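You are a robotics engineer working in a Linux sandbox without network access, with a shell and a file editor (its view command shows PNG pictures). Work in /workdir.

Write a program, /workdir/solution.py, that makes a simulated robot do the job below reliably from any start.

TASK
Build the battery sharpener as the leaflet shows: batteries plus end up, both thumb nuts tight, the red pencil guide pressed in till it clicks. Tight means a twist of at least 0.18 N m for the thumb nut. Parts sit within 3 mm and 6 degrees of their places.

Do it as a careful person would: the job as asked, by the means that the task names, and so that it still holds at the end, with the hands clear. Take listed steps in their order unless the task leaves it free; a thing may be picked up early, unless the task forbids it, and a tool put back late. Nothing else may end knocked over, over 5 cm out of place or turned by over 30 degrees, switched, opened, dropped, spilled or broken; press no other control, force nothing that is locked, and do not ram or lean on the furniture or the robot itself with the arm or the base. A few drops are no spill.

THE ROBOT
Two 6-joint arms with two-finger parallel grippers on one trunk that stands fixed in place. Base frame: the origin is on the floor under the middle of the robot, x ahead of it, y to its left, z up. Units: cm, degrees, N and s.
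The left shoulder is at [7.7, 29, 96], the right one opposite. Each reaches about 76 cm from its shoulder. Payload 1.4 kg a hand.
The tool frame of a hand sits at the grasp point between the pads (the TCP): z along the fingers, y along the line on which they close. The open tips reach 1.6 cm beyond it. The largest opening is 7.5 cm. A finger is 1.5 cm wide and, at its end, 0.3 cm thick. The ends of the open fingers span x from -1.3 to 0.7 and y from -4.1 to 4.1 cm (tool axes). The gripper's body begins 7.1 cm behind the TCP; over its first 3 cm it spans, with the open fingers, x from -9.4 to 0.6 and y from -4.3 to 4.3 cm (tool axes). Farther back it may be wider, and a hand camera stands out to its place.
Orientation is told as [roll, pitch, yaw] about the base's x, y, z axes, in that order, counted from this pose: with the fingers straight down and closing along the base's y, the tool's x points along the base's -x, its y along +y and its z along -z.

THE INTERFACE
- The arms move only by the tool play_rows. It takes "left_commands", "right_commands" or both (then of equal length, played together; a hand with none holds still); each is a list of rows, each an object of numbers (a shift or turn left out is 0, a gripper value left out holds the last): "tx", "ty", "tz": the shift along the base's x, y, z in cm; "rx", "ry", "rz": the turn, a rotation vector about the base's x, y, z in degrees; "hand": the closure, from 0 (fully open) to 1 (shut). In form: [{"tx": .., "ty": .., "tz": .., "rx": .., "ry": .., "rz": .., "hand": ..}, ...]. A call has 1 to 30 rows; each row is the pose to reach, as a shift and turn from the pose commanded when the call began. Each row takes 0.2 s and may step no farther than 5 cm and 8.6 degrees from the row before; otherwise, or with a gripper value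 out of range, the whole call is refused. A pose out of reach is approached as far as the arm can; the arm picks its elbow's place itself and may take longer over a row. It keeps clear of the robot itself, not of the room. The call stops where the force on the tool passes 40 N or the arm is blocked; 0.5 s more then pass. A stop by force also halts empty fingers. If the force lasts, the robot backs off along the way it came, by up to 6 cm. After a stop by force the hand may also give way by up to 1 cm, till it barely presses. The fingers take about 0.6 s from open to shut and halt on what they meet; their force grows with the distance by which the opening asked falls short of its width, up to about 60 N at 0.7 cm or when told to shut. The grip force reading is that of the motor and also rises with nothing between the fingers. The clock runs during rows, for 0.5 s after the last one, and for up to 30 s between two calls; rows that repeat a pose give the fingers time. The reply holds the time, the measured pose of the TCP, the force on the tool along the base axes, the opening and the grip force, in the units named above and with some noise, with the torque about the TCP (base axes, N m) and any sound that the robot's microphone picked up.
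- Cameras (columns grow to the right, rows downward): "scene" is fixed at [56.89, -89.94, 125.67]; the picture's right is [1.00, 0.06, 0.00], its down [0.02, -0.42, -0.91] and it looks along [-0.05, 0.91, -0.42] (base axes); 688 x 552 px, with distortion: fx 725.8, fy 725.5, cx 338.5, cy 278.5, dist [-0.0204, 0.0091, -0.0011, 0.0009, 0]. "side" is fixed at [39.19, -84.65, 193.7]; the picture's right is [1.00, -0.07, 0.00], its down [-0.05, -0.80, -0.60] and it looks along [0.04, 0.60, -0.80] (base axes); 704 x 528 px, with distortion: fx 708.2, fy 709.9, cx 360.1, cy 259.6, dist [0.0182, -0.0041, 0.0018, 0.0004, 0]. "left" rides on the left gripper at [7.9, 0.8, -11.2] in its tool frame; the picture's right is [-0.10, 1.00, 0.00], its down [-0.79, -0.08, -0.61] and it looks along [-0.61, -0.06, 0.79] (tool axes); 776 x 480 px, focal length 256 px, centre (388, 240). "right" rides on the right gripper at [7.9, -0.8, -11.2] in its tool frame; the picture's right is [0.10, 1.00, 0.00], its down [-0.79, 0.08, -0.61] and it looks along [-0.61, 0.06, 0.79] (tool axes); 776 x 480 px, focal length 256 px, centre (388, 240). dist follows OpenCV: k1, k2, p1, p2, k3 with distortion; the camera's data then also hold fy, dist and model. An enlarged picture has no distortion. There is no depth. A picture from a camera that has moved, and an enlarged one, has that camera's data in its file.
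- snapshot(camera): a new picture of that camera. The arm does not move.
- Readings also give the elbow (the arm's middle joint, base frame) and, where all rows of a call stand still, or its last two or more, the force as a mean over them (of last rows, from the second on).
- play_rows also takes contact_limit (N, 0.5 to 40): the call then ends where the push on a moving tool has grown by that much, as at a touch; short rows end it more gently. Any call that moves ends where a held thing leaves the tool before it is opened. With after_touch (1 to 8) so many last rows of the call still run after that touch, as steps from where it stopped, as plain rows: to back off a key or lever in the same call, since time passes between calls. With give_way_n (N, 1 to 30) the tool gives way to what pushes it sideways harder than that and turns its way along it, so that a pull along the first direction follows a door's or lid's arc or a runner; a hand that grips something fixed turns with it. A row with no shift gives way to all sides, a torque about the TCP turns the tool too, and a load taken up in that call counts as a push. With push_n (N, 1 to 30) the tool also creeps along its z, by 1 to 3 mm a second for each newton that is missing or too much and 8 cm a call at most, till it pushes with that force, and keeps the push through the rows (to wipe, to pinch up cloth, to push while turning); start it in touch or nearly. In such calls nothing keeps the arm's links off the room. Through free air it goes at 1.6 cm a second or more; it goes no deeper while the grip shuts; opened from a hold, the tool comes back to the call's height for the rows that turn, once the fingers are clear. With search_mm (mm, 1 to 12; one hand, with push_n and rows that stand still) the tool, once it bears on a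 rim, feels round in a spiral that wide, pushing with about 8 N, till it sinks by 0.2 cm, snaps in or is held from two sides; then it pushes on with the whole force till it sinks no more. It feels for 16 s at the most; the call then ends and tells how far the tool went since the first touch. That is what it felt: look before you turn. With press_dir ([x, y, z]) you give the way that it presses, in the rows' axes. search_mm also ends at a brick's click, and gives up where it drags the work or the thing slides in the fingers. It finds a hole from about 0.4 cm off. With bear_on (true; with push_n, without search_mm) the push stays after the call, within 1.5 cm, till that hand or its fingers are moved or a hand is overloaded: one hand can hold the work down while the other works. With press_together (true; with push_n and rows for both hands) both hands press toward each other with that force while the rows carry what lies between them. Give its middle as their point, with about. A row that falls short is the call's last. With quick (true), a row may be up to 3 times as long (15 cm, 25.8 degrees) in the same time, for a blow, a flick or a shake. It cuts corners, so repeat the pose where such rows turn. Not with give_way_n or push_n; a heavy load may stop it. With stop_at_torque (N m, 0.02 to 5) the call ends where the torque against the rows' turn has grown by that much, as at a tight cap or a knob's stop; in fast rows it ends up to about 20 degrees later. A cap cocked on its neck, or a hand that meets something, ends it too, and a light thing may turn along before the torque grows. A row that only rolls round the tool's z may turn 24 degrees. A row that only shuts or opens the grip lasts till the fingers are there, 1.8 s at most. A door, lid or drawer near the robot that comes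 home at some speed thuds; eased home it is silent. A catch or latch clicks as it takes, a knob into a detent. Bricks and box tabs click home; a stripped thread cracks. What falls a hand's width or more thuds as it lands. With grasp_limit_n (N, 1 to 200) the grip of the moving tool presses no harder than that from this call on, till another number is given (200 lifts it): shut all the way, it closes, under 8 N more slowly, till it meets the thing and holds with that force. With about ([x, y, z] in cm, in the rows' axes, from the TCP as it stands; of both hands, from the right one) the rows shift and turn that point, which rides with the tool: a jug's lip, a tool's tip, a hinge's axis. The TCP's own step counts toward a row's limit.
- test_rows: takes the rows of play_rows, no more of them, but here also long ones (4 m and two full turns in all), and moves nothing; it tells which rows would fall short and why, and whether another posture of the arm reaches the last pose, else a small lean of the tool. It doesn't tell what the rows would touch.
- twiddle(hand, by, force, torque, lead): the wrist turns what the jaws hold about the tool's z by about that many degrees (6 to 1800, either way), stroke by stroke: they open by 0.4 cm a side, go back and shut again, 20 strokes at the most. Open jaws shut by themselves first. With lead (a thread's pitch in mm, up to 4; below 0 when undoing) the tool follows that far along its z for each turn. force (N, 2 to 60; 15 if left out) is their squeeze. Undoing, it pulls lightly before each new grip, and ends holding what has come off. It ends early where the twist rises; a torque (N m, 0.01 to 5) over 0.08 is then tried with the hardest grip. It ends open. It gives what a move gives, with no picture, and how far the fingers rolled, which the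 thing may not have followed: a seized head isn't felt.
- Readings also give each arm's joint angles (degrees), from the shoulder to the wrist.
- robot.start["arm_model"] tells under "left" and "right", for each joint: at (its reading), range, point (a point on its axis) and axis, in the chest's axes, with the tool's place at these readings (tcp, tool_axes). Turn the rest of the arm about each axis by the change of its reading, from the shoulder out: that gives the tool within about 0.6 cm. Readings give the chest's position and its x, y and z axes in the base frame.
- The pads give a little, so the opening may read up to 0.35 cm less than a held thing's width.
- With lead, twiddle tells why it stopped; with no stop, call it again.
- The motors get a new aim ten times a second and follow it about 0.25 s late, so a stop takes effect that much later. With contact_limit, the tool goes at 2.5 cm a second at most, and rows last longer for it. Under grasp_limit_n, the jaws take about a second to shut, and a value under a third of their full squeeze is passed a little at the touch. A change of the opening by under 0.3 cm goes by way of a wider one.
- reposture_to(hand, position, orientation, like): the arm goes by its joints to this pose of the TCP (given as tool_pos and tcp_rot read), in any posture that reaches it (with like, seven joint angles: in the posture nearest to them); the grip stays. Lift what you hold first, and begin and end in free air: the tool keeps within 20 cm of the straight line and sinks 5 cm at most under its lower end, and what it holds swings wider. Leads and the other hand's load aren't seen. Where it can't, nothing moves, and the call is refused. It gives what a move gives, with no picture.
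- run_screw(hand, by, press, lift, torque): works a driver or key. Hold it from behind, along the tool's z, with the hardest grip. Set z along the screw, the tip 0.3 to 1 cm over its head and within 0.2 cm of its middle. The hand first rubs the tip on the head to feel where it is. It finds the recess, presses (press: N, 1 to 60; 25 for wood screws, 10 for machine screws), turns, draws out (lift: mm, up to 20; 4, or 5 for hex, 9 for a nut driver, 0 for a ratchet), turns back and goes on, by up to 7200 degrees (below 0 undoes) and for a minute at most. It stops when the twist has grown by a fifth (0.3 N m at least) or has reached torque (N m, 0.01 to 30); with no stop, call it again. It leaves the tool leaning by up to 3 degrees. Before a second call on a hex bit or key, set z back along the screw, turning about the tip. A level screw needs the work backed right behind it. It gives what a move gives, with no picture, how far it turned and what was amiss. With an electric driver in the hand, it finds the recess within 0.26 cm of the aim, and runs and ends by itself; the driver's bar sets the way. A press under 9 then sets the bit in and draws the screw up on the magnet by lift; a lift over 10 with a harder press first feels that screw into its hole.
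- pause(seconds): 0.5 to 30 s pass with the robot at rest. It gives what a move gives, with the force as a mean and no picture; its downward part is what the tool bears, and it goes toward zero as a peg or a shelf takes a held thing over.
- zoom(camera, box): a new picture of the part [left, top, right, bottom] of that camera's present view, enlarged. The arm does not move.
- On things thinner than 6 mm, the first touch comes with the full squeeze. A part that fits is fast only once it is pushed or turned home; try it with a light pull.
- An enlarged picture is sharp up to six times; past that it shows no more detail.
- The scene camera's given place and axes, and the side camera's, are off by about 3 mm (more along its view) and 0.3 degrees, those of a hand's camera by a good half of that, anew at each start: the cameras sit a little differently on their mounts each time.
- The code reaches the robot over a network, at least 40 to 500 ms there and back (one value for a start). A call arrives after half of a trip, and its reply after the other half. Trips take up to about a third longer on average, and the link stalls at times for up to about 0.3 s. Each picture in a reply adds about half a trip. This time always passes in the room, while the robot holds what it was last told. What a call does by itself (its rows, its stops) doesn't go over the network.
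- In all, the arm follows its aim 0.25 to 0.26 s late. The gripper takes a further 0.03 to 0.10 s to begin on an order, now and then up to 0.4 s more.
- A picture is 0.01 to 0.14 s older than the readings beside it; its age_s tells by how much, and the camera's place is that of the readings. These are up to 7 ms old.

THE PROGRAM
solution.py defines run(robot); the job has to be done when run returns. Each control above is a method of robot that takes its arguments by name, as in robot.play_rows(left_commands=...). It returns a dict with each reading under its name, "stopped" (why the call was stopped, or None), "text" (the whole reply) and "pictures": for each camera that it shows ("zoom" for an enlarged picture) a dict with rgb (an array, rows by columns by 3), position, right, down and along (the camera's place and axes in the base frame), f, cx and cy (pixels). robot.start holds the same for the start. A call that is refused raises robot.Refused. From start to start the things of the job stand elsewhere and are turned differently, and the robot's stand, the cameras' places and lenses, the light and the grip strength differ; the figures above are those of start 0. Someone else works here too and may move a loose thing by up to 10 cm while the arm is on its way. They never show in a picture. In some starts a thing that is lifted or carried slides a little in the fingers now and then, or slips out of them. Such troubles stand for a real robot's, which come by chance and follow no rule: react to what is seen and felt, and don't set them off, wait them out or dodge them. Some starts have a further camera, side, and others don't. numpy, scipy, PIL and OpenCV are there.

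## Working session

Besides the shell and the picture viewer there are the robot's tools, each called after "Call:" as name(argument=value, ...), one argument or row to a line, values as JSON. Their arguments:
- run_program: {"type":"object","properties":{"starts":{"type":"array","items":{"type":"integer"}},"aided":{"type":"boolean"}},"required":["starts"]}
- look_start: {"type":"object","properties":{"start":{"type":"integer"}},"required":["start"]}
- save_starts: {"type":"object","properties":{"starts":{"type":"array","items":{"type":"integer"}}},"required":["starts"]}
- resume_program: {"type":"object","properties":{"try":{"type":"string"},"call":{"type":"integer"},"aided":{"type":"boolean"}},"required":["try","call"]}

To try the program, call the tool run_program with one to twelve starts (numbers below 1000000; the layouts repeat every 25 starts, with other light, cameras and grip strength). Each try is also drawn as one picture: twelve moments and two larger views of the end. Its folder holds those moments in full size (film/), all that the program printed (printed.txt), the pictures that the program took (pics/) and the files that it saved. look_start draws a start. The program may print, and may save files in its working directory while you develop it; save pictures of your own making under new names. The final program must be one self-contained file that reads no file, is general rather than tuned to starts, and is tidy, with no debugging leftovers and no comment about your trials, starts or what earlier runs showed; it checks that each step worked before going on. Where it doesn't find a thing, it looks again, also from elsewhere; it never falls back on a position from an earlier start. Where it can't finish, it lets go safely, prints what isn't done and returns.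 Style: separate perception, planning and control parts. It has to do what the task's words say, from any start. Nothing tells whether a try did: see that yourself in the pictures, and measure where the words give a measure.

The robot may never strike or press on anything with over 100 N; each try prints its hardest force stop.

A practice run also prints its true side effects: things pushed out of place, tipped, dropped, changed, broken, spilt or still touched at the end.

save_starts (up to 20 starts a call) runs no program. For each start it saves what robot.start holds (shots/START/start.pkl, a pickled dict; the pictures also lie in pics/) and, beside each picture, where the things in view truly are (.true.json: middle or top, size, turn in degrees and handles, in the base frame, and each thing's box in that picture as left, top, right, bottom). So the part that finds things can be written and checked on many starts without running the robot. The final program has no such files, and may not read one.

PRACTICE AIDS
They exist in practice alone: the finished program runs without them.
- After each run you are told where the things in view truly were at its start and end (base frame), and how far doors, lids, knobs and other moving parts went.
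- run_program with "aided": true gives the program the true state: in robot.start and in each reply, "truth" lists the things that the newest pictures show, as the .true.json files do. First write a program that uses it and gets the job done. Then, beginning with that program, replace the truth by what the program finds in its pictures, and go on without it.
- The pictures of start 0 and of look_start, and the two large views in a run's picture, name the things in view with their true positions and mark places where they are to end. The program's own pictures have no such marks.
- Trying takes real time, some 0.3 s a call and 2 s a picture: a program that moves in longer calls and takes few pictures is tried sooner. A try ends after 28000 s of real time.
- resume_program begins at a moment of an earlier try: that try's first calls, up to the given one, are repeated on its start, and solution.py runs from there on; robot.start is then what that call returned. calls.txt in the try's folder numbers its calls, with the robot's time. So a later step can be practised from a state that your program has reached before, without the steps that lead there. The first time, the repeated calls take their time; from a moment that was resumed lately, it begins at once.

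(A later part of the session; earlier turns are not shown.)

```bash
cd /workdir; cat src/h_job.py | sed -n 1,290p
```

```text
from g_hand import *
# ======================================================================================
# Control: taking parts up and fitting them
# ======================================================================================

STANDING = (1.0, 1.0, 0.4, 0.008, 0.008, 0.1)  # how far a thing on the table may seem off its known pose
GRIPPED = (0.25, 0.12, 0.25, 0.012, 0.06, 0.02)  # and a held one, in the tool's axes
SEATED = (0.06, 0.06, 0.15, 0.012, 0.012, 0.01)  # and a fitted one, on the base
FITTED = (0.1, 0.1, 0.3, 0.03, 0.03, 0.03)  # and one that has just been let go there
FIRST_SEEN = (0.5, 0.5, 0.4, 0.02, 0.02, 0.03)  # and the base, to a hand that has just come
ANCHORED = (0.3, 0.3, 0.3, 0.004, 0.004, 0.02)  # and to one that has seen it from there before
IN_HOLE = (0.08, 0.08, 0.3, 0.003, 0.003, 0.003)  # and a rod, in its hole in the hood
GOOD_SIGHT, FAINT_SIGHT = 0.42, 0.28  # shares of a model's edges that a picture shows
SEATED_WITHIN = 0.45
# Twists on a nut (N m); those that are read include about 0.05 of joint friction.
SNUG, TIGHT_READ, TIGHT_STOP = 0.13, 0.28, 0.26
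THREAD_DEGREES = 3600
TRIES = 5


def alignment(part, target, turned):
    """The move that brings a part onto the target; a round part keeps its own turn."""
    if turned:
        return target @ part.inverse()
    return Pose().moved(np.r_[target.p - part.p, np.cross(part.R[:, 2], target.R[:, 2])], part.p)


class Builder:
    def __init__(self, robot):
        self.robot, self.world = robot, World()
        self.hands = [Hand(robot, side, self.world) for side in ("left", "right")]
        self.scout = Scout(robot, self.world, self.hands)
        self.anchor = None

    def make_way_for(self, hand):
        for other in self.hands:
            if other is not hand:
                other.park()

    # ---- looking closely

    def check_standing(self, hand, thing, radius):
        """The pose in which the hand's camera sees a thing that stands on the table."""
        view = hand.look(np.vstack([thing.corners + shift for shift in radius * np.r_[np.eye(3)[:2], -np.eye(3)[:2]]]))
        seen = sight([view], [thing], self.world.bodies([thing]), STANDING, radius)
        log("standing", thing.kind, "q", seen.quality, seen.count, "shift", seen.pose.p - thing.pose.p, "lean", seen.pose.lean, show("stand " + thing.kind, view, [thing.at(seen.pose)], self.world.bodies([thing])))  # dev
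        if seen.quality < GOOD_SIGHT:
            raise Setback(f"the {thing.kind} isn't where it was", thing)
        self.world.stand(thing, seen.pose)
        return seen.pose

    def check_held(self, hand, thing, view, radius=0.0):
        """Measures how the thing lies in the hand."""
        body = hand.held.at(hand.pose @ hand.held.pose)
        others = self.world.bodies(self.world.group(thing))
        spread = information_of(GRIPPED, hand.pose.R)
        seen = sight([view], [body], others, spread, radius)
        for slide in (0.5, 1.0, 1.5) if seen.quality < 0.6 else ():
            slid = sight([view], [body.at(body.pose.lifted(-slide))], others, spread, radius)
            seen = slid if slid.quality > seen.quality + 0.1 else seen
        held = hand.pose.inverse() @ seen.pose
        log("held", thing.kind, "q", seen.quality, seen.count, "change", hand.held.pose.twist_to(held) * [1, 1, 1, 57, 57, 57], "pinch", held((*GRIPS[thing.kind].axes[0], 1.5)), show("held " + thing.kind, view, [body.at(seen.pose)], others))  # dev
        if seen.quality < FAINT_SIGHT:
            raise Setback(f"the {thing.kind} isn't in the hand")
        hand.held = body.at(held)
        return seen.pose

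    def held_corners(self, hand):
        return hand.pose(hand.held.corners)

    # ---- taking up and setting down

    def pick(self, plan, thing):
        hand, kind = plan.hand, thing.kind
        grasp = thing.pose @ plan.grasp
        self.make_way_for(hand)
        hand.open(plan_opening(self.world, thing, plan.grasp))
        over = grasp.lifted(approach_height(kind))
        hand.travel(plan_vantage(self.world, hand, thing, over))
        was, pose = thing.pose, self.check_standing(hand, thing, 1.2)
        grasp = alignment(was, pose, kind in TURNED_PARTS) @ grasp
        hand.travel(grasp.lifted(approach_height(kind)))
        hand.reach(grasp, contact_limit=GENTLE)
        if unseen_share(self.world, hand, grasp, thing) < 0.4:
            was, pose = pose, self.check_standing(hand, thing, 0.3)
            grasp = alignment(was, pose, kind in TURNED_PARTS) @ grasp
            hand.move(hand.aimed.shifted(grasp.p - hand.pose.p), rest=1, contact_limit=GENTLE)
        self.close_on(hand, thing, pose)
        hand.move(grasp.lifted(lift_height(kind)), step=0.5, rest=1)
        if unseen_share(self.world, hand, grasp, thing) < 0.4:
            self.check_held(hand, thing, hand.look(self.held_corners(hand)), 0.5)

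    def close_on(self, hand, thing, pose):
        """Grips a thing that is at this pose between the fingers."""
        hand.shut(GRIPS[thing.kind].force)
        if not hand.spans(thing.at(pose)):
            hand.let_go(approach_height(thing.kind))
            raise Setback(f"the grip on the {thing.kind} missed", thing)
        hand.held = Body(thing.kind, hand.pose.inverse() @ pose)

    def carried_to(self, hand, plan, height):
        """The tool's pose with the held thing upright, this high over the plan's goal."""
        tool = (plan.goal @ plan.grasp).lifted(height)
        return alignment(tool @ hand.held.pose, plan.goal.lifted(height), hand.held.kind in TURNED_PARTS) @ tool

    def lower_and_let_go(self, hand, thing, depth):
        hand.move(hand.aimed.lifted(-depth - max(0, hand.aimed.p[2] - hand.pose.p[2])), step=0.25, rest=1, contact_limit=GENTLE)
        self.world.stand(thing, hand.pose @ hand.held.pose)
        hand.let_go(approach_height(thing.kind))

    def set_down(self, plan, thing):
        hand, height = plan.hand, lift_height(thing.kind)
        hand.travel(self.carried_to(hand, plan, height), thing)
        part = self.check_held(hand, thing, hand.look(self.held_corners(hand)), 0.5)
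        hand.move(alignment(part, plan.goal.lifted(height - 0.8), thing.kind in TURNED_PARTS) @ hand.aimed)
        self.lower_and_let_go(hand, thing, height - 0.6)
        self.check_standing(hand, thing, 0.8)

    def put_back(self, plan, thing):
        """Empties the hand after a setback: the thing goes back to where it stood, else to a free spot."""
        world, hand = self.world, plan.hand
        spots = free_spots(world, thing, [thing.pose.yaw], lambda spot: np.linalg.norm(spot.p - thing.pose.p))
        for spot in itertools.chain([thing.pose], itertools.islice(spots, 3)):
            if hand.held is None:
                return
            part = hand.pose @ hand.held.pose
            if hand.slipped:
                if np.linalg.norm((part.p - thing.pose.p)[:2]) > 1:
                    world.lose(thing, part)
                return hand.let_go(2)
            with contextlib.suppress(Setback):
                if thing.kind in STEP_OF and np.abs(world.base.pose.inverse()(part.p)[:2] / (10, 5)).max() < 1:
                    rise = world.table + max(s.seat[2] + s.gates[0] for s in STEPS if s.kind == thing.kind) + 1 - part.p[2]
                    hand.sink(hand.aimed, -max(rise, 0), 24, contact_limit=GENTLE)
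                self.set_down(plan._replace(goal=spot), thing)
        if hand.held:
            self.lower_and_let_go(hand, thing, self.held_corners(hand)[:, 2].min() - world.table)

    def carry(self, plan, thing, deliver):
        """Takes a thing up and has it delivered; the hand is empty afterwards, whatever happens."""
        try:
            self.pick(plan, thing)
            deliver(plan, thing)
        except Setback as setback:
            log("SETBACK", setback)  # dev
            plan.hand.bad_poses.append(plan.hand.pose)
            setback.suspect = setback.suspect or thing
            self.put_back(plan, thing)
            raise

    # ---- fitting

    def check_seat(self, hand, thing, step):
        """Where the held thing and its seat are, as one picture of each shows them."""
        world = self.world
        base, held = world.base, hand.held.at(hand.pose @ hand.held.pose)
        world.put(base, self.anchor or base.pose)
        frame = world.frame
        wide = hand.look(np.vstack([frame[0].corners, held.corners]))
        close = hand.look(np.vstack([held.corners, base.pose(np.add(step.seat, UP * (step.gates[0] - 1.5)))]))
        part = self.check_held(hand, thing, close, 0.5)
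        others = [*world.bodies([*frame, thing]), held.at(part)]
        afar = self.scout.views_from_afar(held.at(part), base.corners) if thing.kind == "hood" else []  # it hides the base
        seen = sight([wide, close, *afar], frame, others, ANCHORED if self.anchor else FIRST_SEEN, 0.8)
        log("frame q", seen.quality, seen.count, "shift", frame[0].pose.twist_to(seen.pose) * [1, 1, 1, 57, 57, 57], show("seat", wide, [b.at(seen.pose @ frame[0].pose.inverse() @ b.pose) for b in frame], others))  # dev
        if seen.quality < FAINT_SIGHT + 0.04:
            raise Setback("the base isn't where it was", base)
        world.put(base, seen.pose @ frame[0].pose.inverse() @ base.pose)
        seat = base.pose @ Pose(step.seat)
        for mate in world.fitted_as(step.mate):
            rest = [*world.bodies([mate, thing]), held.at(part)]
            guide = sight([close, wide], [mate], rest, SEATED) if mate not in frame[:1] else seen
            if guide.quality > GOOD_SIGHT:
                entry = seat(UP * step.gates[0])
                shift = (guide.pose @ (base.pose @ Pose(STEP_OF[mate.kind].seat, base.pose.R.T @ mate.pose.R)).inverse())(entry) - entry
                seat = seat.shifted(shift * (1, 1, 0))
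                log("mate q", guide.quality, guide.count, "shift", shift, show("mate", close, [mate.at(guide.pose)], rest))  # dev
        off = seat.inverse() @ part  # dev
        log("OFF", off.p, "lean", off.lean, "yaw", off.yaw)  # dev
        return part, seat

    def line_up(self, hand, thing, step, height):
        """Brings the held thing over its seat; tells how high over it the thing then is."""
        turned = thing.kind in TURNED_PARTS
        probes = np.array([(x - step.seat[0], y, thing.height - 1.6) for x, y in RODS] if turned else [(0, 0, 0)])
        for gain in (1.0, 0.7, 0.5, 0.5, 0.0):
            part, seat = self.check_seat(hand, thing, step)
            off = seat.inverse() @ part
            miss = np.linalg.norm((off(probes) - probes)[:, :2], axis=1).max()
            if not gain or (miss < 0.1 and abs(off.p[2] - height) < 0.25 and off.lean < 1.0):
                return off.p[2]
            better = alignment(part, seat @ Pose(UP * height), turned) @ hand.aimed
            hand.settle(hand.aimed.moved(hand.aimed.twist_to(better) * (gain if miss < 0.3 else 1.0)))

    def feel_round(self, hand, thing):
        """Dabs the held thing down at spots and turns round the present one; tells whether it sank in."""
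        pivot, level = (hand.pose @ hand.held.pose)((*GRIPS[thing.kind].axes[0], 0)), hand.pose.p[2]
        start = hand.aimed.lifted(hand.pressing)
        turning = 0.5 if thing.kind in TURNED_PARTS else plan_rocking(self.world, hand, thing, pivot, 15)
        for dab in range(1, 13):
            twist = np.r_[0.08 * np.sqrt(dab - 1) * direction(137.5 * dab) - 0.3 * UP, UP * np.radians(turning) * np.sin(dab)]
            spot, free = start.moved(twist, pivot), hand.aimed.lifted(start.p[2] + 0.35 - hand.aimed.p[2])
            hand.sink(spot, 0.3, 16, (0.17, 0.45)[dab % 2], 2.0, pivot, [free, *hand.line(free, spot.lifted(0.6), 1.0), spot.lifted(0.3)],
                      contact_limit=GENTLE)
            if hand.pose.p[2] < level - 0.25:
                log("DAB", dab)  # dev
                return True
        return False

    def height_over_seat(self, hand, thing, step):
        part, seat = self.check_seat(hand, thing, step)
        return (seat.inverse() @ part).p[2]

    def work_down(self, hand, thing, step, height, target, pace):
        """Lowers the held thing from this height over its seat to the target, feeling round where it bears on something.

        Tells how high the thing then is.
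        """
        for _ in range(4):
            if height < target + 0.3:
                break
            depth = height - target + 0.1 - hand.pressing
            hand.sink(hand.aimed, depth, int(np.clip(6 + depth / pace, 10, 30)), contact_limit=GENTLE)
            height = self.height_over_seat(hand, thing, step)
            if height > target + 0.3 and (hand.stopped or hand.pressing > 0.15):
                log("STUCK", 1, height)  # dev
                sank = self.feel_round(hand, thing)
                height = self.height_over_seat(hand, thing, step)
                if not sank:
                    break
        return height

    def pass_gates(self, plan, thing, step):
        """Lines the held thing up and takes it down to where it is let go; tells how far short of that it stays."""
        hand = plan.hand
        self.anchor = None
        height = self.line_up(hand, thing, step, step.gates[0] + 0.4)
        self.anchor = self.world.base.pose
        for gate in step.gates:
            if height > gate + 1.2:
                height = self.work_down(hand, thing, step, height, gate + 0.5, 0.3)
            if thing.kind == "hood" and gate < step.gates[0] and height < gate + 1.2:
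                height = self.line_up(hand, thing, step, gate + 0.4)
            target = max(gate - 0.7, plan.drop)
            height = self.work_down(hand, thing, step, height, target, 0.08)
            if height > target + 0.3:
                return height - plan.drop
        return self.work_down(hand, thing, step, height, plan.drop, 0.25) - plan.drop

    def lead_in(self, plan, thing, step):
        hand = plan.hand
        for _ in range(3):
            short = self.pass_gates(plan, thing, step)
            if short < (0.6 if thing.kind == "hood" else 0.3):
                return
            log("STUCK", 9, short)  # dev
            self.draw_up(hand, step.gates[0] + 0.7 - plan.drop - short + hand.pressing)
        raise Setback(f"the {thing.kind} doesn't go in")

    def draw_up(self, hand, rise):
        hand.sink(hand.aimed, -rise, int(np.clip(4 * rise, 8, 30)), contact_limit=GENTLE)
        hand.settle(hand.aimed)

    def release(self, plan, thing, step):
        """Lets go of a thing on its seat."""
        hand, world = plan.hand, self.world
        part, seat = hand.pose @ hand.held.pose, world.base.pose @ Pose(step.seat)
        thing.pose = seat if thing.kind in TURNED_PARTS else alignment(part, seat, False) @ part
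        world.fitted.append(thing)
        if thing.kind in ("thumb nut", "pencil guide"):
            thing.pose = thing.pose.lifted(plan.drop)
        if thing.kind == "thumb nut":
            hand.swing(thing.pose.p, -np.clip(wrap(yaw_and_tilt(hand.aimed)[0] - plan_strokes(world, hand, thing)[2]), 0, 60))
        hand.let_go(max(approach_height(thing.kind), step.gates[0] + 1 - plan.drop - GRIPS[thing.kind].floor))

    def check_fitted(self, hand, thing):
        """How far over its place on the base a thing is seen, once it has been let go."""
        world = self.world
        frame = [body for body in world.frame if body is not thing] or [world.base]
        for attempt in range(2):
            wide, close = hand.look(np.vstack([frame[0].corners, thing.corners])), hand.look(thing.corners)
            under = sight([wide], frame, world.bodies(frame), FIRST_SEEN, 0.8)
            if under.quality > GOOD_SIGHT:
                world.put(world.base, under.pose @ frame[0].pose.inverse() @ world.base.pose)
            seen = max((sight([close], [thing.at(thing.pose.lifted(rise))], world.bodies([thing]), FITTED, 0.3)
                        for rise in (0, 0.7, 1.5)), key=lambda one: one.quality)
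            log("AFTER", thing.kind, under.quality, seen.quality, seen.count, seen.pose.p - thing.pose.p, show("after", close, [thing.at(seen.pose)], world.bodies([thing])))  # dev
            rise = seen.pose.p[2] - thing.pose.p[2]
            if seen.quality > GOOD_SIGHT and (rise < SEATED_WITHIN or attempt):
                return rise
```

```bash
cd /workdir; cat src/h_job.py | sed -n 290,560p
```

```text
                return rise
            if not attempt:
                hand.travel(plan_vantage(world, hand, thing, hand.aimed.lifted(2)))
        raise Setback(f"the {thing.kind} isn't seen in its place", thing)

    def insert(self, plan, thing):
        hand, world = plan.hand, self.world
        step, origin = STEPS[len(world.fitted)], thing.pose
        hand.travel(self.carried_to(hand, plan, step.gates[0] + 1.5), thing)
        hand.settle((self.carried_to(hand, plan, step.gates[0] + 0.9) @ hand.pose.inverse()) @ hand.aimed)
        for tries_left in (2, 1, 0):
            try:
                self.lead_in(plan, thing, step)
            except Setback:  # what slips out of the hand here may well have dropped onto its seat
                if not hand.slipped:
                    raise
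            held, grip = hand.held, hand.pose
            self.release(plan, thing, step)
            rise = self.check_fitted(hand, thing)
            if rise < SEATED_WITHIN or thing.kind in ("hood", "thumb nut", "pencil guide"):
                return world.stand(world.base, world.base.pose)
            if tries_left:
                part = thing.pose.lifted(rise)
                grasp = alignment(grip @ held.pose, part, thing.kind in TURNED_PARTS) @ grip
                hand.open(open_width(thing.kind, 0.5))
                hand.travel(grasp.lifted(approach_height(thing.kind)))
                hand.reach(grasp, contact_limit=GENTLE)
                self.close_on(hand, thing, part)
                world.fitted.pop().pose = origin
                self.draw_up(hand, step.gates[0] + 0.7 - rise)
        raise Setback(f"the {thing.kind} doesn't stay on its seat", thing)

    def rod_shortfall(self, hand, hood):
        """By how much, at worst, the rods stand less far out of the hood than they do when it lies flush."""
        world, view = self.world, hand.look(hood.corners)
        seen = sight([view], [hood], world.bodies([hood, world.base]), FIRST_SEEN, 1.0)
        if seen.quality < GOOD_SIGHT:
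            raise Setback("the hood isn't where it was", world.base)
        world.stand(world.base, seen.pose @ hood.pose.inverse() @ world.base.pose)
        shortfalls = []
        for rod in RODS:
            flush = seen.pose @ Pose((*rod, hood.shape.solids[1].z1))
            tip = max((sight([view], [Body("rod's tip", flush.lifted(-short))], [hood.at(seen.pose)], IN_HOLE)
                       for short in (0, 0.3)), key=lambda one: one.quality)
            plain = tip.quality > GOOD_SIGHT and tip.count > 20
            shortfalls.append(flush.p[2] - tip.pose.p[2] if plain else 0.2 * seen.pose.lean)
            log("BED", plain, tip.quality, tip.count, shortfalls[-1], "lean", seen.pose.lean, show("bed", view, [hood.at(seen.pose), Body("rod's tip", tip.pose)]))  # dev
        return max(shortfalls), seen.pose

    def bed_down(self):
        """Works the hood past the shoulders of the rods, if it has come to rest on them."""
        hood = self.world.fitted[-1]
        plan = plan_regrasp(self.world, self.hands, hood)
        if plan.grasp is None:
            raise Setback("no hand can reach the hood", self.world.base)
        hand = plan.hand
        self.make_way_for(hand)
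        hand.open(open_width(hood.kind))
        for sway in (0.3, 0.45, 0.25, 0.5, 0.35):
            hand.travel((hood.pose @ plan.grasp).lifted(5.5))
            shortfall, pose = self.rod_shortfall(hand, hood)
            if shortfall < 0.19:
                return
            hand.reach(upright(pose.p, pose.yaw) @ plan.grasp, contact_limit=GENTLE)
            hand.shut(GRIPS[hood.kind].force)
            raised = hand.aimed.lifted(0.6)
            hand.sink(raised, 1.1, 30, sway, 1.0, pose((*GRIPS[hood.kind].axes[0], 0)), [raised] * 2)
            hand.move(hand.pose)
            hand.let_go(approach_height(hood.kind))
        raise Setback("the hood doesn't lie flush")

    def centre_on(self, hand, thing, grasp):
        """Looks at a fitted round thing, and brings the tool to this pose relative to it."""
        view = hand.look(thing.corners)
        seen = sight([view], [thing], self.world.bodies([thing]), (0.3, 0.3, 0.3, 0.01, 0.01, 0.1), 0.6)
        log("centre", seen.quality, seen.pose.p - thing.pose.p, show("centre", view, [thing.at(seen.pose)]))  # dev
        if seen.quality < GOOD_SIGHT:
            raise Setback(f"the {thing.kind} isn't where it was", thing)
        thing.pose = upright(seen.pose.p, seen.pose.yaw)
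        hand.move((upright(seen.pose.p) @ grasp @ hand.pose.inverse()) @ hand.aimed, step=0.4, rest=1, contact_limit=GENTLE)

    def take_nut(self, hand, nut):
        """Brings the open hand over a nut on its rod; tells the grasp at which a stroke begins and the stroke's degrees."""
        tilt, first, last = plan_strokes(self.world, hand, nut)
        log("strokes", tilt, first, last)  # dev
        if first - last < 30:
            raise Setback("no room to turn the nut")
        grasp = grasp_on(nut.kind, (0, 0), first, tilt)
        hand.open(open_width(nut.kind))
        hand.travel((upright(nut.pose.p) @ grasp).lifted(2.5))
        self.centre_on(hand, nut, grasp.lifted(1.0))
        return grasp, first - last

    def twist_nut(self, hand, nut, degrees):
        """Turns the gripped nut slowly while bearing down, so that the base stays; tells whether it took the full twist."""
        hand.move(hand.aimed.lifted(-1.2), step=0.3, rest=1)
        angles = np.cumsum([0.7] * 8 + [2.5] * 22)
        arc = [hand.aimed.moved(np.radians([0, 0, 0, 0, 0, -angle]), nut.pose.p) for angle in angles[angles < degrees]]
        hand.play(arc, stop_at_torque=TIGHT_STOP)
        tight, twist = "torque" in (hand.stopped or "") or hand.torque[2] > TIGHT_READ, hand.torque[2]
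        log("TWIST", tight, twist, hand.stopped)  # dev
        hand.move(hand.pose)
        return tight, twist

    def screw_down(self, hand, nut, snug=False):
        """Runs a nut down its thread stroke by stroke, and tightens it; tells how many strokes that took."""
        grasp, stroke = self.take_nut(hand, nut)
        tries = 6
        for count in range(1, int(THREAD_DEGREES / stroke) + tries):
            self.centre_on(hand, nut, grasp)
            if np.linalg.norm((hand.aimed.p - hand.pose.p)[:2]) > 0.7:
                raise Setback("the hand doesn't get to the nut", nut)
            hand.shut(60 if snug else GRIPS[nut.kind].force)
            if not hand.spans(nut):
                raise Setback("the grip on the nut missed", nut)
            if snug:
                tight, twist = self.twist_nut(hand, nut, stroke)
                if tight:
                    hand.let_go(3)
                    return count
                snug, tries = twist > SNUG, tries - 1
            else:
                snug = not hand.swing(nut.pose.p, -stroke, sink=0.04, stop_at_torque=0.15) or hand.torque[2] > SNUG
            hand.open(open_width(nut.kind))
            hand.swing(nut.pose.p, wrap(yaw_and_tilt(grasp)[0] - yaw_and_tilt(hand.aimed)[0]))
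            if tries <= 0 and snug:
                break
        raise Setback("the nut doesn't get tight")

    def tighten(self, nut, snug=False):
        hand = nut_hand(self.world, self.hands, nut)
        self.make_way_for(hand)
        return self.screw_down(hand, nut, snug)

    def go_over_nuts(self):
        """Tries the nuts in turn till both are tight at once: either may have drawn the hood down from under the other."""
        strokes = []
        for nut in 3 * self.world.fitted_as("thumb nut"):
            strokes.append(self.tighten(nut, snug=True))
            if strokes[-2:] == [1, 1]:
                return
        raise Setback("the nuts don't stay tight")

    def press_home(self):
        """Presses on the pencil guide with the shut fingertips till it clicks, and then firmly."""
        world, guide = self.world, self.world.fitted[-1]
        hand, tips = plan_press(world, self.hands, guide)
        self.make_way_for(hand)
        hand.open(0.0)
        hand.travel((upright(guide.pose.p) @ tips).lifted(2.5))
        for most in (3.0, 3.6):
            self.centre_on(hand, guide, tips.lifted(1.0))
            self.centre_on(hand, guide, tips.lifted(0.3))
            hand.hang, clicks = hand.pose.p[2] - hand.aimed.p[2], hand.clicks
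            while hand.move(hand.aimed.lifted(-0.5), step=0.2, rest=2) and hand.pressing < (1.4 if hand.clicks > clicks else most):
                if hand.pose.p[2] < guide.pose.p[2]:
                    break
            hand.move(hand.pose.lifted(2.5))
            guide.pose = world.base.pose @ Pose(STEPS[-1].seat)
            log("CLICK", hand.clicks - clicks)  # dev
            if self.check_fitted(hand, guide) < (SEATED_WITHIN if hand.clicks > clicks else 0.12):
                return
        raise Setback("the pencil guide doesn't click in", guide)

    # ---- the whole job

    def make_room_for(self, thing):
        """Moves a part that keeps the hands from a thing; tells whether there was one that could be moved."""
        neighbour, move = plan_clearing(self.world, self.hands, thing)
        if move:
            log("== clear", neighbour.kind, move.goal.p, move.hand.side, move.cost)  # dev
            self.carry(move, neighbour, self.set_down)
        return move is not None

    def stand_up(self, thing):
        for _ in range(6):
            if not thing.fallen:
                return
            plan = plan_righting(self.world, self.hands, thing)
            if plan:
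                log("== right", thing.kind, plan.goal.p, plan.goal.lean, plan.hand.side, plan.cost, np.round(yaw_and_tilt(thing.pose @ plan.grasp)), np.round(yaw_and_tilt(plan.goal @ plan.grasp)))  # dev
                self.carry(plan, thing, self.set_down)
            elif not self.make_room_for(thing):
                break
        raise Setback(f"the {thing.kind} doesn't get upright", thing)

    def fit_next(self):
        world = self.world
        step = STEPS[len(world.fitted)]
        if not world.loose(step.kind):
            raise Setback(f"the {step.kind} can't be found")
        for thing in world.standing:
            self.stand_up(thing)
        move = None if world.fitted_as("motor") else plan_base_move(world, self.hands, 25 if world.fitted_as("cutter head") else 3)
        if move:
            log("== base to", move.goal.p, move.goal.yaw, move.hand.side, move.cost, yaw_and_tilt(world.base.pose @ move.grasp))  # dev
            self.carry(move, world.base, self.set_down)
        thing = world.loose(step.kind)[0]
        gaps = [SPARE, 0.2, -0.1]
        for _ in range(8):
            plan, direct = plan_fitting(world, self.hands, thing, step, gaps[0])
            if plan.grasp is None:
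                if gaps[0] == SPARE or not self.make_room_for(thing):
                    gaps.pop(0)
                if not gaps:
                    break
                continue
            log("==", step.kind, "direct" if direct else plan.goal.p, plan.hand.side, plan.cost, np.round(yaw_and_tilt(thing.pose @ plan.grasp)), np.round(yaw_and_tilt(plan.goal @ plan.grasp)), plan.drop)  # dev
            self.carry(plan, thing, self.insert if direct else self.set_down)
            if direct:
                return
        raise Setback(f"no hand can bring the {step.kind} to its place", thing)

    def tasks(self):
        """The job's tasks in their order: what each is, its action, and how many parts are to be on the base before it."""
        yield "find the parts", self.scout.survey, 0
        for count, step in enumerate(STEPS):
            yield f"fit the {step.kind}", self.fit_next, count
            if step.kind == "hood":
                yield "bed the hood down", self.bed_down, count + 1
            if step.kind == "thumb nut":
                yield "tighten that thumb nut", lambda: self.tighten(self.world.fitted[-1]), count + 1
            if step is STEP_OF["thumb nut"]:
                yield "try both thumb nuts", self.go_over_nuts, count + 1
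        yield "press the pencil guide in", self.press_home, len(STEPS)

    def withdraw(self):
        """Takes both hands away from the work."""
        for hand in sorted(self.hands, key=lambda hand: hand.pose.p[2]):
            with contextlib.suppress(Setback):
                if hand.closure == 1:
                    hand.open(hand.opening + 1)
                if hand.pose.p[2] < self.world.table + 20:
                    hand.move(hand.pose.lifted(2.5), contact_limit=GENTLE)
                hand.park()
                hand.open(MOST_OPEN)

    def build(self):
        """Works through the tasks, looking round anew after each setback; tells what is left undone, and why."""
        tasks, at, setbacks = list(self.tasks()), 0, Counter()
        while at < len(tasks):
            try:
                log("########", tasks[at][0])  # dev
                tasks[at][1]()
                at += 1
            except Setback as setback:
                log("SETBACK!", setback)  # dev
                setbacks[at] += 1
                self.withdraw()
                if setbacks[at] >= TRIES:
                    return [name for name, _, _ in tasks[at:]], setback
                if at:
                    with contextlib.suppress(Setback):
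                        self.scout.look_again(setback.suspect)
                    while tasks[at][2] > len(self.world.fitted):
                        at -= 1
                    at += tasks[at][1] == self.fit_next and tasks[at][2] < len(self.world.fitted)
        self.withdraw()
        return [], None


def run(robot):
    undone, reason = Builder(robot).build()
    print(f"Stopped, as {reason}. Not done: {'; '.join(undone)}." if undone else "The sharpener is built.")
```

```bash
cd /workdir; sed -n 760,935p runs/030_start55/log.txt | grep -vE "^\S+ +\S+ (held|frame)" | cut -c1-200
```

```text
[1783 c647] OFF [-0.72 -0.05  1.56] lean 0.61 yaw -0.04
[1788 c650] afar 0.78 430 [ 0.16 -0.09 -0.12  0.19 -0.36  0.06] 281
[1788 c650] OFF [-0.72 -0.05  1.57] lean 0.58 yaw -0.02
[1799 c651]    . l 11 to [44.04  1.79 89.7 ] err [-0.37  0.62 -0.56] 1.8deg F [ 3. -3. -1.] T [ 0.21  0.02 -0.03] w 3.47   
[1805 c654] afar 0.79 427 [ 0.16  0.03 -0.17  0.33 -0.32  0.12] 284
[1806 c654] OFF [-0.28 -0.01  1.8 ] lean 0.86 yaw 0.02
[1820 c655]    . l 11 to [44.03  1.72 89.73] err [-0.4   0.71 -0.48] 2.0deg F [-2.  3. -2.] T [0.11 0.02 0.04] w 3.47   
[1826 c658] afar 0.78 429 [ 0.18  0.15 -0.16  0.34 -0.33  0.18] 287
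[1827 c658] OFF [-0.28 -0.01  1.97] lean 0.52 yaw 0.07
[1836 c659]    . l 11 to [44.03  1.63 89.68] err [-0.43  0.75 -0.56] 2.2deg F [ 2. -1. -2.] T [0.26 0.04 0.  ] w 3.47   
[1842 c662] afar 0.80 428 [ 0.21  0.1  -0.14  0.38 -0.39  0.16] 290
[1843 c662] OFF [-0.26 -0.01  1.8 ] lean 0.48 yaw 0.03
[1854 c663]    . l 11 to [44.04  1.55 89.72] err [-0.36  0.8  -0.58] 2.5deg F [-3.  3. -4.] T [ 0.13 -0.05  0.02] w 3.47   
[1859 c666] afar 0.78 429 [ 0.25  0.15 -0.16  0.37 -0.4   0.22] 293
[1860 c666] OFF [-0.24  0.05  1.88] lean 0.91 yaw 0.19
[1876 c667]    . l 20 to [44.04  1.55 88.54] err [-0.39  0.81 -0.11] 2.4deg F [-0.  1.  7.] T [-0.03  0.03 -0.01] w 3.47 {'contact_limit': 20}  
[1882 c670] afar 0.79 431 [ 0.3   0.12 -0.    0.29 -0.54  0.22] 296
[1882 c670] OFF [-0.2   0.07  1.35] lean 0.89 yaw 0.23
[1882 c670] STUCK 1 1.35
[1902 c671]    . l 19 to [44.05  1.55 88.39] err [-0.18  0.86 -0.01] 2.3deg F [-5.  6.  5.] T [-0.16 -0.18 -0.14] w 3.47 {'contact_limit': 20}  
[1917 c672]    . l 19 to [44.06  1.47 88.39] err [-0.18  0.91 -0.  ] 2.5deg F [-5.  6.  5.] T [ 0.01 -0.1  -0.21] w 3.47 {'contact_limit': 20}  
[1935 c673]    . l 19 to [44.11  1.64 88.39] err [-0.19  0.82 -0.02] 2.1deg F [-5.  6.  5.] T [-0.08 -0.2  -0.12] w 3.46 {'contact_limit': 20}  
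[1949 c674]    . l 19 to [43.9   1.53 88.39] err [-0.06  0.86  0.  ] 2.3deg F [-4.  6.  4.] T [-0.13 -0.16 -0.12] w 3.46 {'contact_limit': 20}  
[1965 c675]    . l 19 to [44.17  1.47 88.39] err [-0.21  0.95 -0.02] 2.4deg F [-6.  5.  7.] T [-0.04 -0.17 -0.16] w 3.46 {'contact_limit': 20}  
[1978 c676]    . l 19 to [44.    1.72 88.39] err [-0.09  0.76  0.03] 2.1deg F [ 1. -1.  4.] T [-0.08 -0.21 -0.11] w 3.46 {'contact_limit': 20}  
[1992 c677]    . l 19 to [43.96  1.38 88.39] err [-0.11  0.96  0.02] 2.9deg F [-5.  8.  5.] T [-0.16 -0.15 -0.27] w 3.46 {'contact_limit': 20}  
[2006 c678]    . l 19 to [44.25  1.62 88.39] err [-0.29  0.85  0.02] 2.5deg F [-1.  2.  8.] T [-0.16 -0.03 -0.25] w 3.46 {'contact_limit': 20}  
[2024 c679]    . l 19 to [43.84  1.64 88.39] err [-0.28  0.93 -0.19] 2.5deg F [-5.  4.  3.] T [-0.22  0.   -0.2 ] w 3.45 {'contact_limit': 20}  
[2045 c680]    . l 19 to [44.14  1.33 88.39] err [-0.07  0.99  0.04] 2.7deg F [-6.  6.  7.] T [-0.14 -0.15 -0.25] w 3.45 {'contact_limit': 20}  
[2069 c681]    . l 19 to [44.11  1.79 88.39] err [-0.04  0.74 -0.05] 1.9deg F [-2.  3.  6.] T [ 0.01 -0.08 -0.17] w 3.45 {'contact_limit': 20}  
[2088 c682]    . l 19 to [43.81  1.42 88.39] err [-0.29  0.95  0.  ] 2.8deg F [-6.  6.  5.] T [-0.26 -0.25 -0.12] w 3.45 {'contact_limit': 20}  
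[2094 c685] afar 0.79 424 [ 0.27  0.06  0.01  0.32 -0.45  0.3 ] 299
[2095 c685] OFF [ 0.22 -0.02  1.44] lean 0.44 yaw 1.28
[2095 c685] STUCK 9 1.44
[2110 c686]    . l 30 to [43.81  1.42 98.72] err [-0.17  0.37 -0.41] 1.2deg F [-0.  1. -2.] T [ 0.08 -0.05  0.02] w 3.45 {'contact_limit': 20}  
[2113 c687]    . l 11 to [43.81  1.42 98.72] err [-0.22  0.33 -0.39] 1.2deg F [-3.  3. -3.] T [0.05 0.02 0.01] w 3.45   
[2118 c690] afar 0.81 348 [ 0.03  0.34 -0.15  0.35  0.05  0.35] 302
[2118 c690] OFF [ 1.37 -0.11 11.52] lean 1.95 yaw 1.47
[2124 c691]    . l 12 to [43.78  2.49 98.2 ] err [-0.31  0.29 -0.41] 1.3deg F [ 0.  0. -2.] T [0.04 0.02 0.03] w 3.45   
[2128 c694] afar 0.79 400 [ 0.07  0.23 -0.19  0.4  -0.23  0.11] 305
[2128 c694] OFF [ 0.28 -0.16 10.87] lean 0.16 yaw -0.31
[2133 c695]    . l 11 to [43.95  2.77 98.22] err [-0.27  0.32 -0.44] 1.0deg F [-3.  2. -4.] T [ 0.1  -0.04  0.01] w 3.45   
[2138 c698] afar 0.77 398 [ 0.03  0.14 -0.12  0.45 -0.3  -0.06] 308
[2138 c698] OFF [ 0.05  0.06 10.94] lean 0.54 yaw -0.39
[2142 c699]    . l 11 to [43.95  2.81 98.2 ] err [-0.27  0.28 -0.53] 1.0deg F [ 2. -1. -1.] T [0.09 0.04 0.02] w 3.45   
[2148 c702] afar 0.81 351 [ 0.03  0.35 -0.2   0.36  0.    0.36] 311
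[2148 c702] OFF [-0.13  0.05 10.75] lean 0.54 yaw 0.38
[2153 c703]    . l 11 to [43.9   2.71 98.29] err [-0.34  0.24 -0.48] 1.0deg F [-2.  2. -4.] T [ 0.03  0.01 -0.05] w 3.45   
[2158 c706] afar 0.81 353 [ 0.04  0.35 -0.19  0.31 -0.01  0.4 ] 314
[2159 c706] OFF [-0.04 -0.03 10.87] lean 0.33 yaw 0.18
[2167 c707]    . l 20 to [43.9   2.71 97.12] err [-0.36  0.3  -0.4 ] 1.1deg F [-4.  4. -3.] T [ 0.05  0.01 -0.01] w 3.45 {'contact_limit': 20}  
[2173 c710] afar 0.80 361 [ 0.03  0.29 -0.18  0.32 -0.06  0.29] 317
[2173 c710] OFF [-0.04 -0.07  9.79] lean 0.18 yaw 0.08
[2184 c711]    . l 29 to [43.9   2.71 90.17] err [-0.3   0.38 -0.41] 1.1deg F [ 0. -1. -2.] T [ 0.06  0.04 -0.01] w 3.45 {'contact_limit': 20}  
[2189 c714] afar 0.79 384 [ 0.03  0.05 -0.18  0.18 -0.15  0.07] 320
[2190 c714] OFF [-0.74 -0.1   2.6 ] lean 0.09 yaw 0.48
[2195 c717] afar 0.79 384 [ 0.03  0.04 -0.18  0.17 -0.15  0.06] 323
[2195 c717] OFF [-0.75 -0.1   2.6 ] lean 0.08 yaw 0.48
[2201 c718]    . l 11 to [44.03  1.97 90.38] err [-0.35  0.31 -0.44] 1.2deg F [ 1. -2. -2.] T [ 0.06 -0.01 -0.03] w 3.45   
[2206 c721] afar 0.81 430 [ 0.1  -0.09 -0.15  0.16 -0.27 -0.  ] 326
[2206 c721] OFF [0.61 0.05 3.  ] lean 0.49 yaw -0.02
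[2211 c722]    . l 11 to [43.98  2.68 90.13] err [-0.27  0.38 -0.49] 1.3deg F [-2.  2. -2.] T [ 0.09  0.01 -0.01] w 3.45   
[2219 c725] afar 0.77 430 [ 0.07 -0.15 -0.11  0.17 -0.34 -0.1 ] 329
[2220 c725] OFF [-0.06 -0.    2.75] lean 0.46 yaw -0.06
[2225 c726]    . l 11 to [43.99  2.6  90.17] err [-0.39  0.39 -0.49] 1.2deg F [-1.  1. -2.] T [ 0.06 -0.02 -0.01] w 3.45   
[2230 c729] afar 0.76 430 [ 0.1  -0.07 -0.13  0.18 -0.31  0.05] 332
[2231 c729] OFF [-0.74 -0.06  2.4 ] lean 0.96 yaw -0.25
[2236 c730]    . l 12 to [44.04  1.67 90.64] err [-0.37  0.38 -0.46] 1.3deg F [ 1. -2. -1.] T [ 0.06  0.03 -0.01] w 3.45   
[2242 c733] afar 0.76 415 [ 0.1  -0.07 -0.11  0.28 -0.32 -0.02] 335
[2242 c733] OFF [0.74 0.   3.14] lean 0.93 yaw 0.16
[2261 c734]    . l 25 to [44.04  1.67 89.1 ] err [-0.1   0.4   0.09] 1.0deg F [ 1. -2.  7.] T [0.49 0.22 0.03] w 3.47 {'contact_limit': 20}  
[2269 c737] afar 0.77 420 [ 0.07 -0.33  0.05  0.14 -0.42 -0.1 ] 338
[2269 c737] OFF [0.7  0.13 2.18] lean 1.24 yaw 0.33
[2269 c737] STUCK 1 2.18
[2295 c738]    . l 19 to [44.04  1.67 89.03] err [0.01 0.41 0.07] 1.2deg F [-6.  3.  4.] T [ 0.35 -0.04  0.1 ] w 3.47 {'contact_limit': 20}  
[2319 c739]    . l 19 to [44.05  1.59 89.03] err [0.03 0.45 0.06] 1.2deg F [-4.  2.  4.] T [ 0.39 -0.02  0.08] w 3.47 {'contact_limit': 20}  
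[2347 c740]    . l 19 to [44.11  1.76 89.03] err [0.07 0.34 0.03] 1.4deg F [-5.  3.  4.] T [0.4  0.04 0.01] w 3.47 {'contact_limit': 20}  
[2374 c741]    . l 19 to [43.9   1.64 89.03] err [0.1  0.45 0.04] 1.3deg F [ 2. -3.  5.] T [0.51 0.05 0.12] w 3.47 {'contact_limit': 20}  
[2402 c742]    . l 19 to [44.17  1.58 89.03] err [0.04 0.42 0.03] 1.2deg F [-5.  3.  3.] T [0.4  0.   0.11] w 3.47 {'contact_limit': 20}  
[2429 c743]    . l 19 to [43.99  1.84 89.03] err [0.1  0.35 0.06] 1.1deg F [-4.  1.  4.] T [0.42 0.03 0.11] w 3.47 {'contact_limit': 20}  
[2459 c744]    . l 19 to [43.95  1.49 89.03] err [ 0.05  0.51 -0.  ] 1.6deg F [-6.  4.  4.] T [ 0.45 -0.02  0.14] w 3.47 {'contact_limit': 20}  
[2487 c745]    . l 19 to [44.24  1.74 89.03] err [0.03 0.39 0.04] 1.2deg F [-6.  3.  3.] T [ 0.32 -0.03 -0.06] w 3.47 {'contact_limit': 20}  
[2515 c746]    . l 19 to [43.83  1.75 89.03] err [0.16 0.39 0.06] 1.3deg F [-3.  1.  3.] T [ 0.32 -0.07  0.08] w 3.47 {'contact_limit': 20}  
[2542 c747]    . l 19 to [44.14  1.45 89.03] err [0.08 0.43 0.03] 1.3deg F [-5.  3.  3.] T [ 0.36  0.01 -0.01] w 3.47 {'contact_limit': 20}  
[2568 c748]    . l 19 to [44.11  1.91 89.03] err [0.13 0.31 0.03] 1.1deg F [-4.  1.  2.] T [ 0.32 -0.05  0.02] w 3.47 {'contact_limit': 20}  
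[2595 c749]    . l 19 to [43.81  1.54 89.03] err [ 0.16  0.44 -0.  ] 1.7deg F [ 1. -1.  5.] T [0.52 0.11 0.04] w 3.47 {'contact_limit': 20}  
[2601 c752] afar 0.84 416 [ 0.11 -0.54  0.09  0.14 -0.31 -0.07] 341
[2602 c752] OFF [ 0.47 -0.02  1.96] lean 3.55 yaw 1.19
[2609 c755] afar 0.84 416 [ 0.11 -0.53  0.08  0.12 -0.31 -0.09] 344
[2609 c755] OFF [ 0.47 -0.02  1.96] lean 3.57 yaw 1.26
[2624 c756]    . l 12 to [43.49  2.58 88.75] err [0.47 0.09 0.42] 1.8deg F [-3.  1.  7.] T [0.47 0.01 0.08] w 3.47   
[2631 c759] afar 0.83 418 [ 0.13 -0.67  0.21  0.09 -0.4  -0.02] 347
[2631 c759] OFF [ 0.45 -0.12  2.56] lean 2.50 yaw 1.41
[2648 c760]    . l 12 to [43.29  3.21 87.97] err [ 1.26 -0.37  0.99] 3.7deg F [ 0. -2. 10.] T [0.6  0.05 0.13] w 3.47   
[2655 c763] afar 0.79 421 [-0.34 -0.25  0.09  0.79  2.09  0.14] 350
[2656 c763] OFF [0.52 0.63 2.41] lean 4.09 yaw -2.02
[2674 c764]    . l 12 to [41.79  3.46 87.45] err [ 1.76 -0.71  1.41] 5.4deg F [-3.  0.  9.] T [ 0.47 -0.07 -0.1 ] w 3.47   
[2682 c767] afar 0.77 423 [ 0.18 -0.38  0.23  0.06 -0.65  0.12] 353
[2682 c767] OFF [ 0.26 -0.06  2.37] lean 0.87 yaw 1.69
[2697 c768]    . l 11 to [41.91  3.9  86.88] err [ 2.1  -0.97  1.87] 6.6deg F [ 1. -2. 12.] T [ 0.56 -0.03  0.07] w 3.47   
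[2704 c771] afar 0.77 421 [ 0.16 -0.32  0.26  0.06 -0.42  0.  ] 356
[2705 c771] OFF [ 0.11 -0.11  2.48] lean 3.33 yaw 0.58
[2732 c772]    . l 28 to [41.91  3.9  85.11] err [ 2.82 -1.18  2.74] 8.6deg F [-7.  6. 21.] T [-0.18 -0.39 -0.29] w 3.47 {'contact_limit': 20}  
[2741 c775] afar 0.79 406 [-0.25 -0.43  0.62 -0.25  3.    0.68] 359
[2741 c775] SETBACK the base isn't where it was
[2764 c776]    . l 24 to [41.91  3.9  95.18] err [ 0.71  0.47 -0.18] 2.5deg F [ 1.  1. -4.] T [ 0.13 -0.29  0.2 ] w 3.47 {'contact_limit': 20}  
[2800 c777]    . l 24 to [41.91  3.9  98.25] err [-0.3   0.46 -0.59] 1.3deg F [-1.  1. -4.] T [ 0.07 -0.03  0.05] w 3.47 {'contact_limit': 20}  
[2809 c778]    . l 22 to [45.38 24.06 86.22] err [-0.27  0.31 -0.58] 1.4deg F [-0.  0.  2.] T [ 0.12  0.12 -0.01] w 3.47   
[2812 c780]    . l 1 to [45.87 23.81 86.4 ] err [-0.31  0.31 -0.65] 1.4deg F [-2.  0.  2.] T [0.19 0.19 0.04] w 3.47   
[2815 c781]    . l 8 to [45.87 23.81 84.85] err [0.58 0.08 0.42] 2.0deg F [-1. -1.  6.] T [0.3  0.31 0.08] w 3.47 {'contact_limit': 20}  
[2817 c782]    . l 2 to [45.87 23.81 84.85] err [ 0.18  0.11 -0.06] 0.6deg F [ 0. -0.  3.] T [ 0.   -0.07 -0.01] w 4.57   
[2818 c783]    . l 4 to [45.87 23.81 87.7 ] err [-0.06  0.18 -0.4 ] 0.1deg F [ 0.  0. -2.] T [ 0.04 -0.06 -0.01] w 4.57   
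[2819 c784] standing hood q 0.81 454 shift [0.41 0.13 0.01] lean 0.39 362
[2819 c784] SETBACK! the base isn't where it was
[2821 c785]    . l 2 to [45.79 24.01 89.8 ] err [-0.06  0.06 -0.32] 0.2deg F [ 1. -1. -2.] T [ 0.01 -0.06  0.05] w 4.57 {'contact_limit': 20}  
[2824 c786]    . l 16 to [ 29.    39.   104.96] err [ 0.05  0.05 -0.18] 0.3deg F [-0.  0. -2.] T [-0.01 -0.01  0.03] w 4.57   
[2825 c787]    . l 2 to [ 29.    39.   104.96] err [-0.01  0.03 -0.2 ] 0.3deg F [1. 0. 0.] T [-0.03  0.02  0.  ] w 7.51   
[2825 c788]    . r 2 to [ 29.   -39.   104.96] err [-0.04 -0.01 -0.09] 0.3deg F [ 0.  0. -0.] T [0.   0.01 0.  ] w 7.49   
[2833 c792]    . r 17 to [ 39.46 -14.56 105.95] err [-0.01  0.13 -0.07] 0.3deg F [7. 2. 3.] T [-0.03  0.07 -0.07] w 7.49   
[2836 c793]    . r 11 to [ 39.46 -14.56 105.95] err [-0.07 -0.02 -0.1 ] 0.4deg F [3. 2. 1.] T [ 0.04  0.04 -0.02] w 7.49   
```

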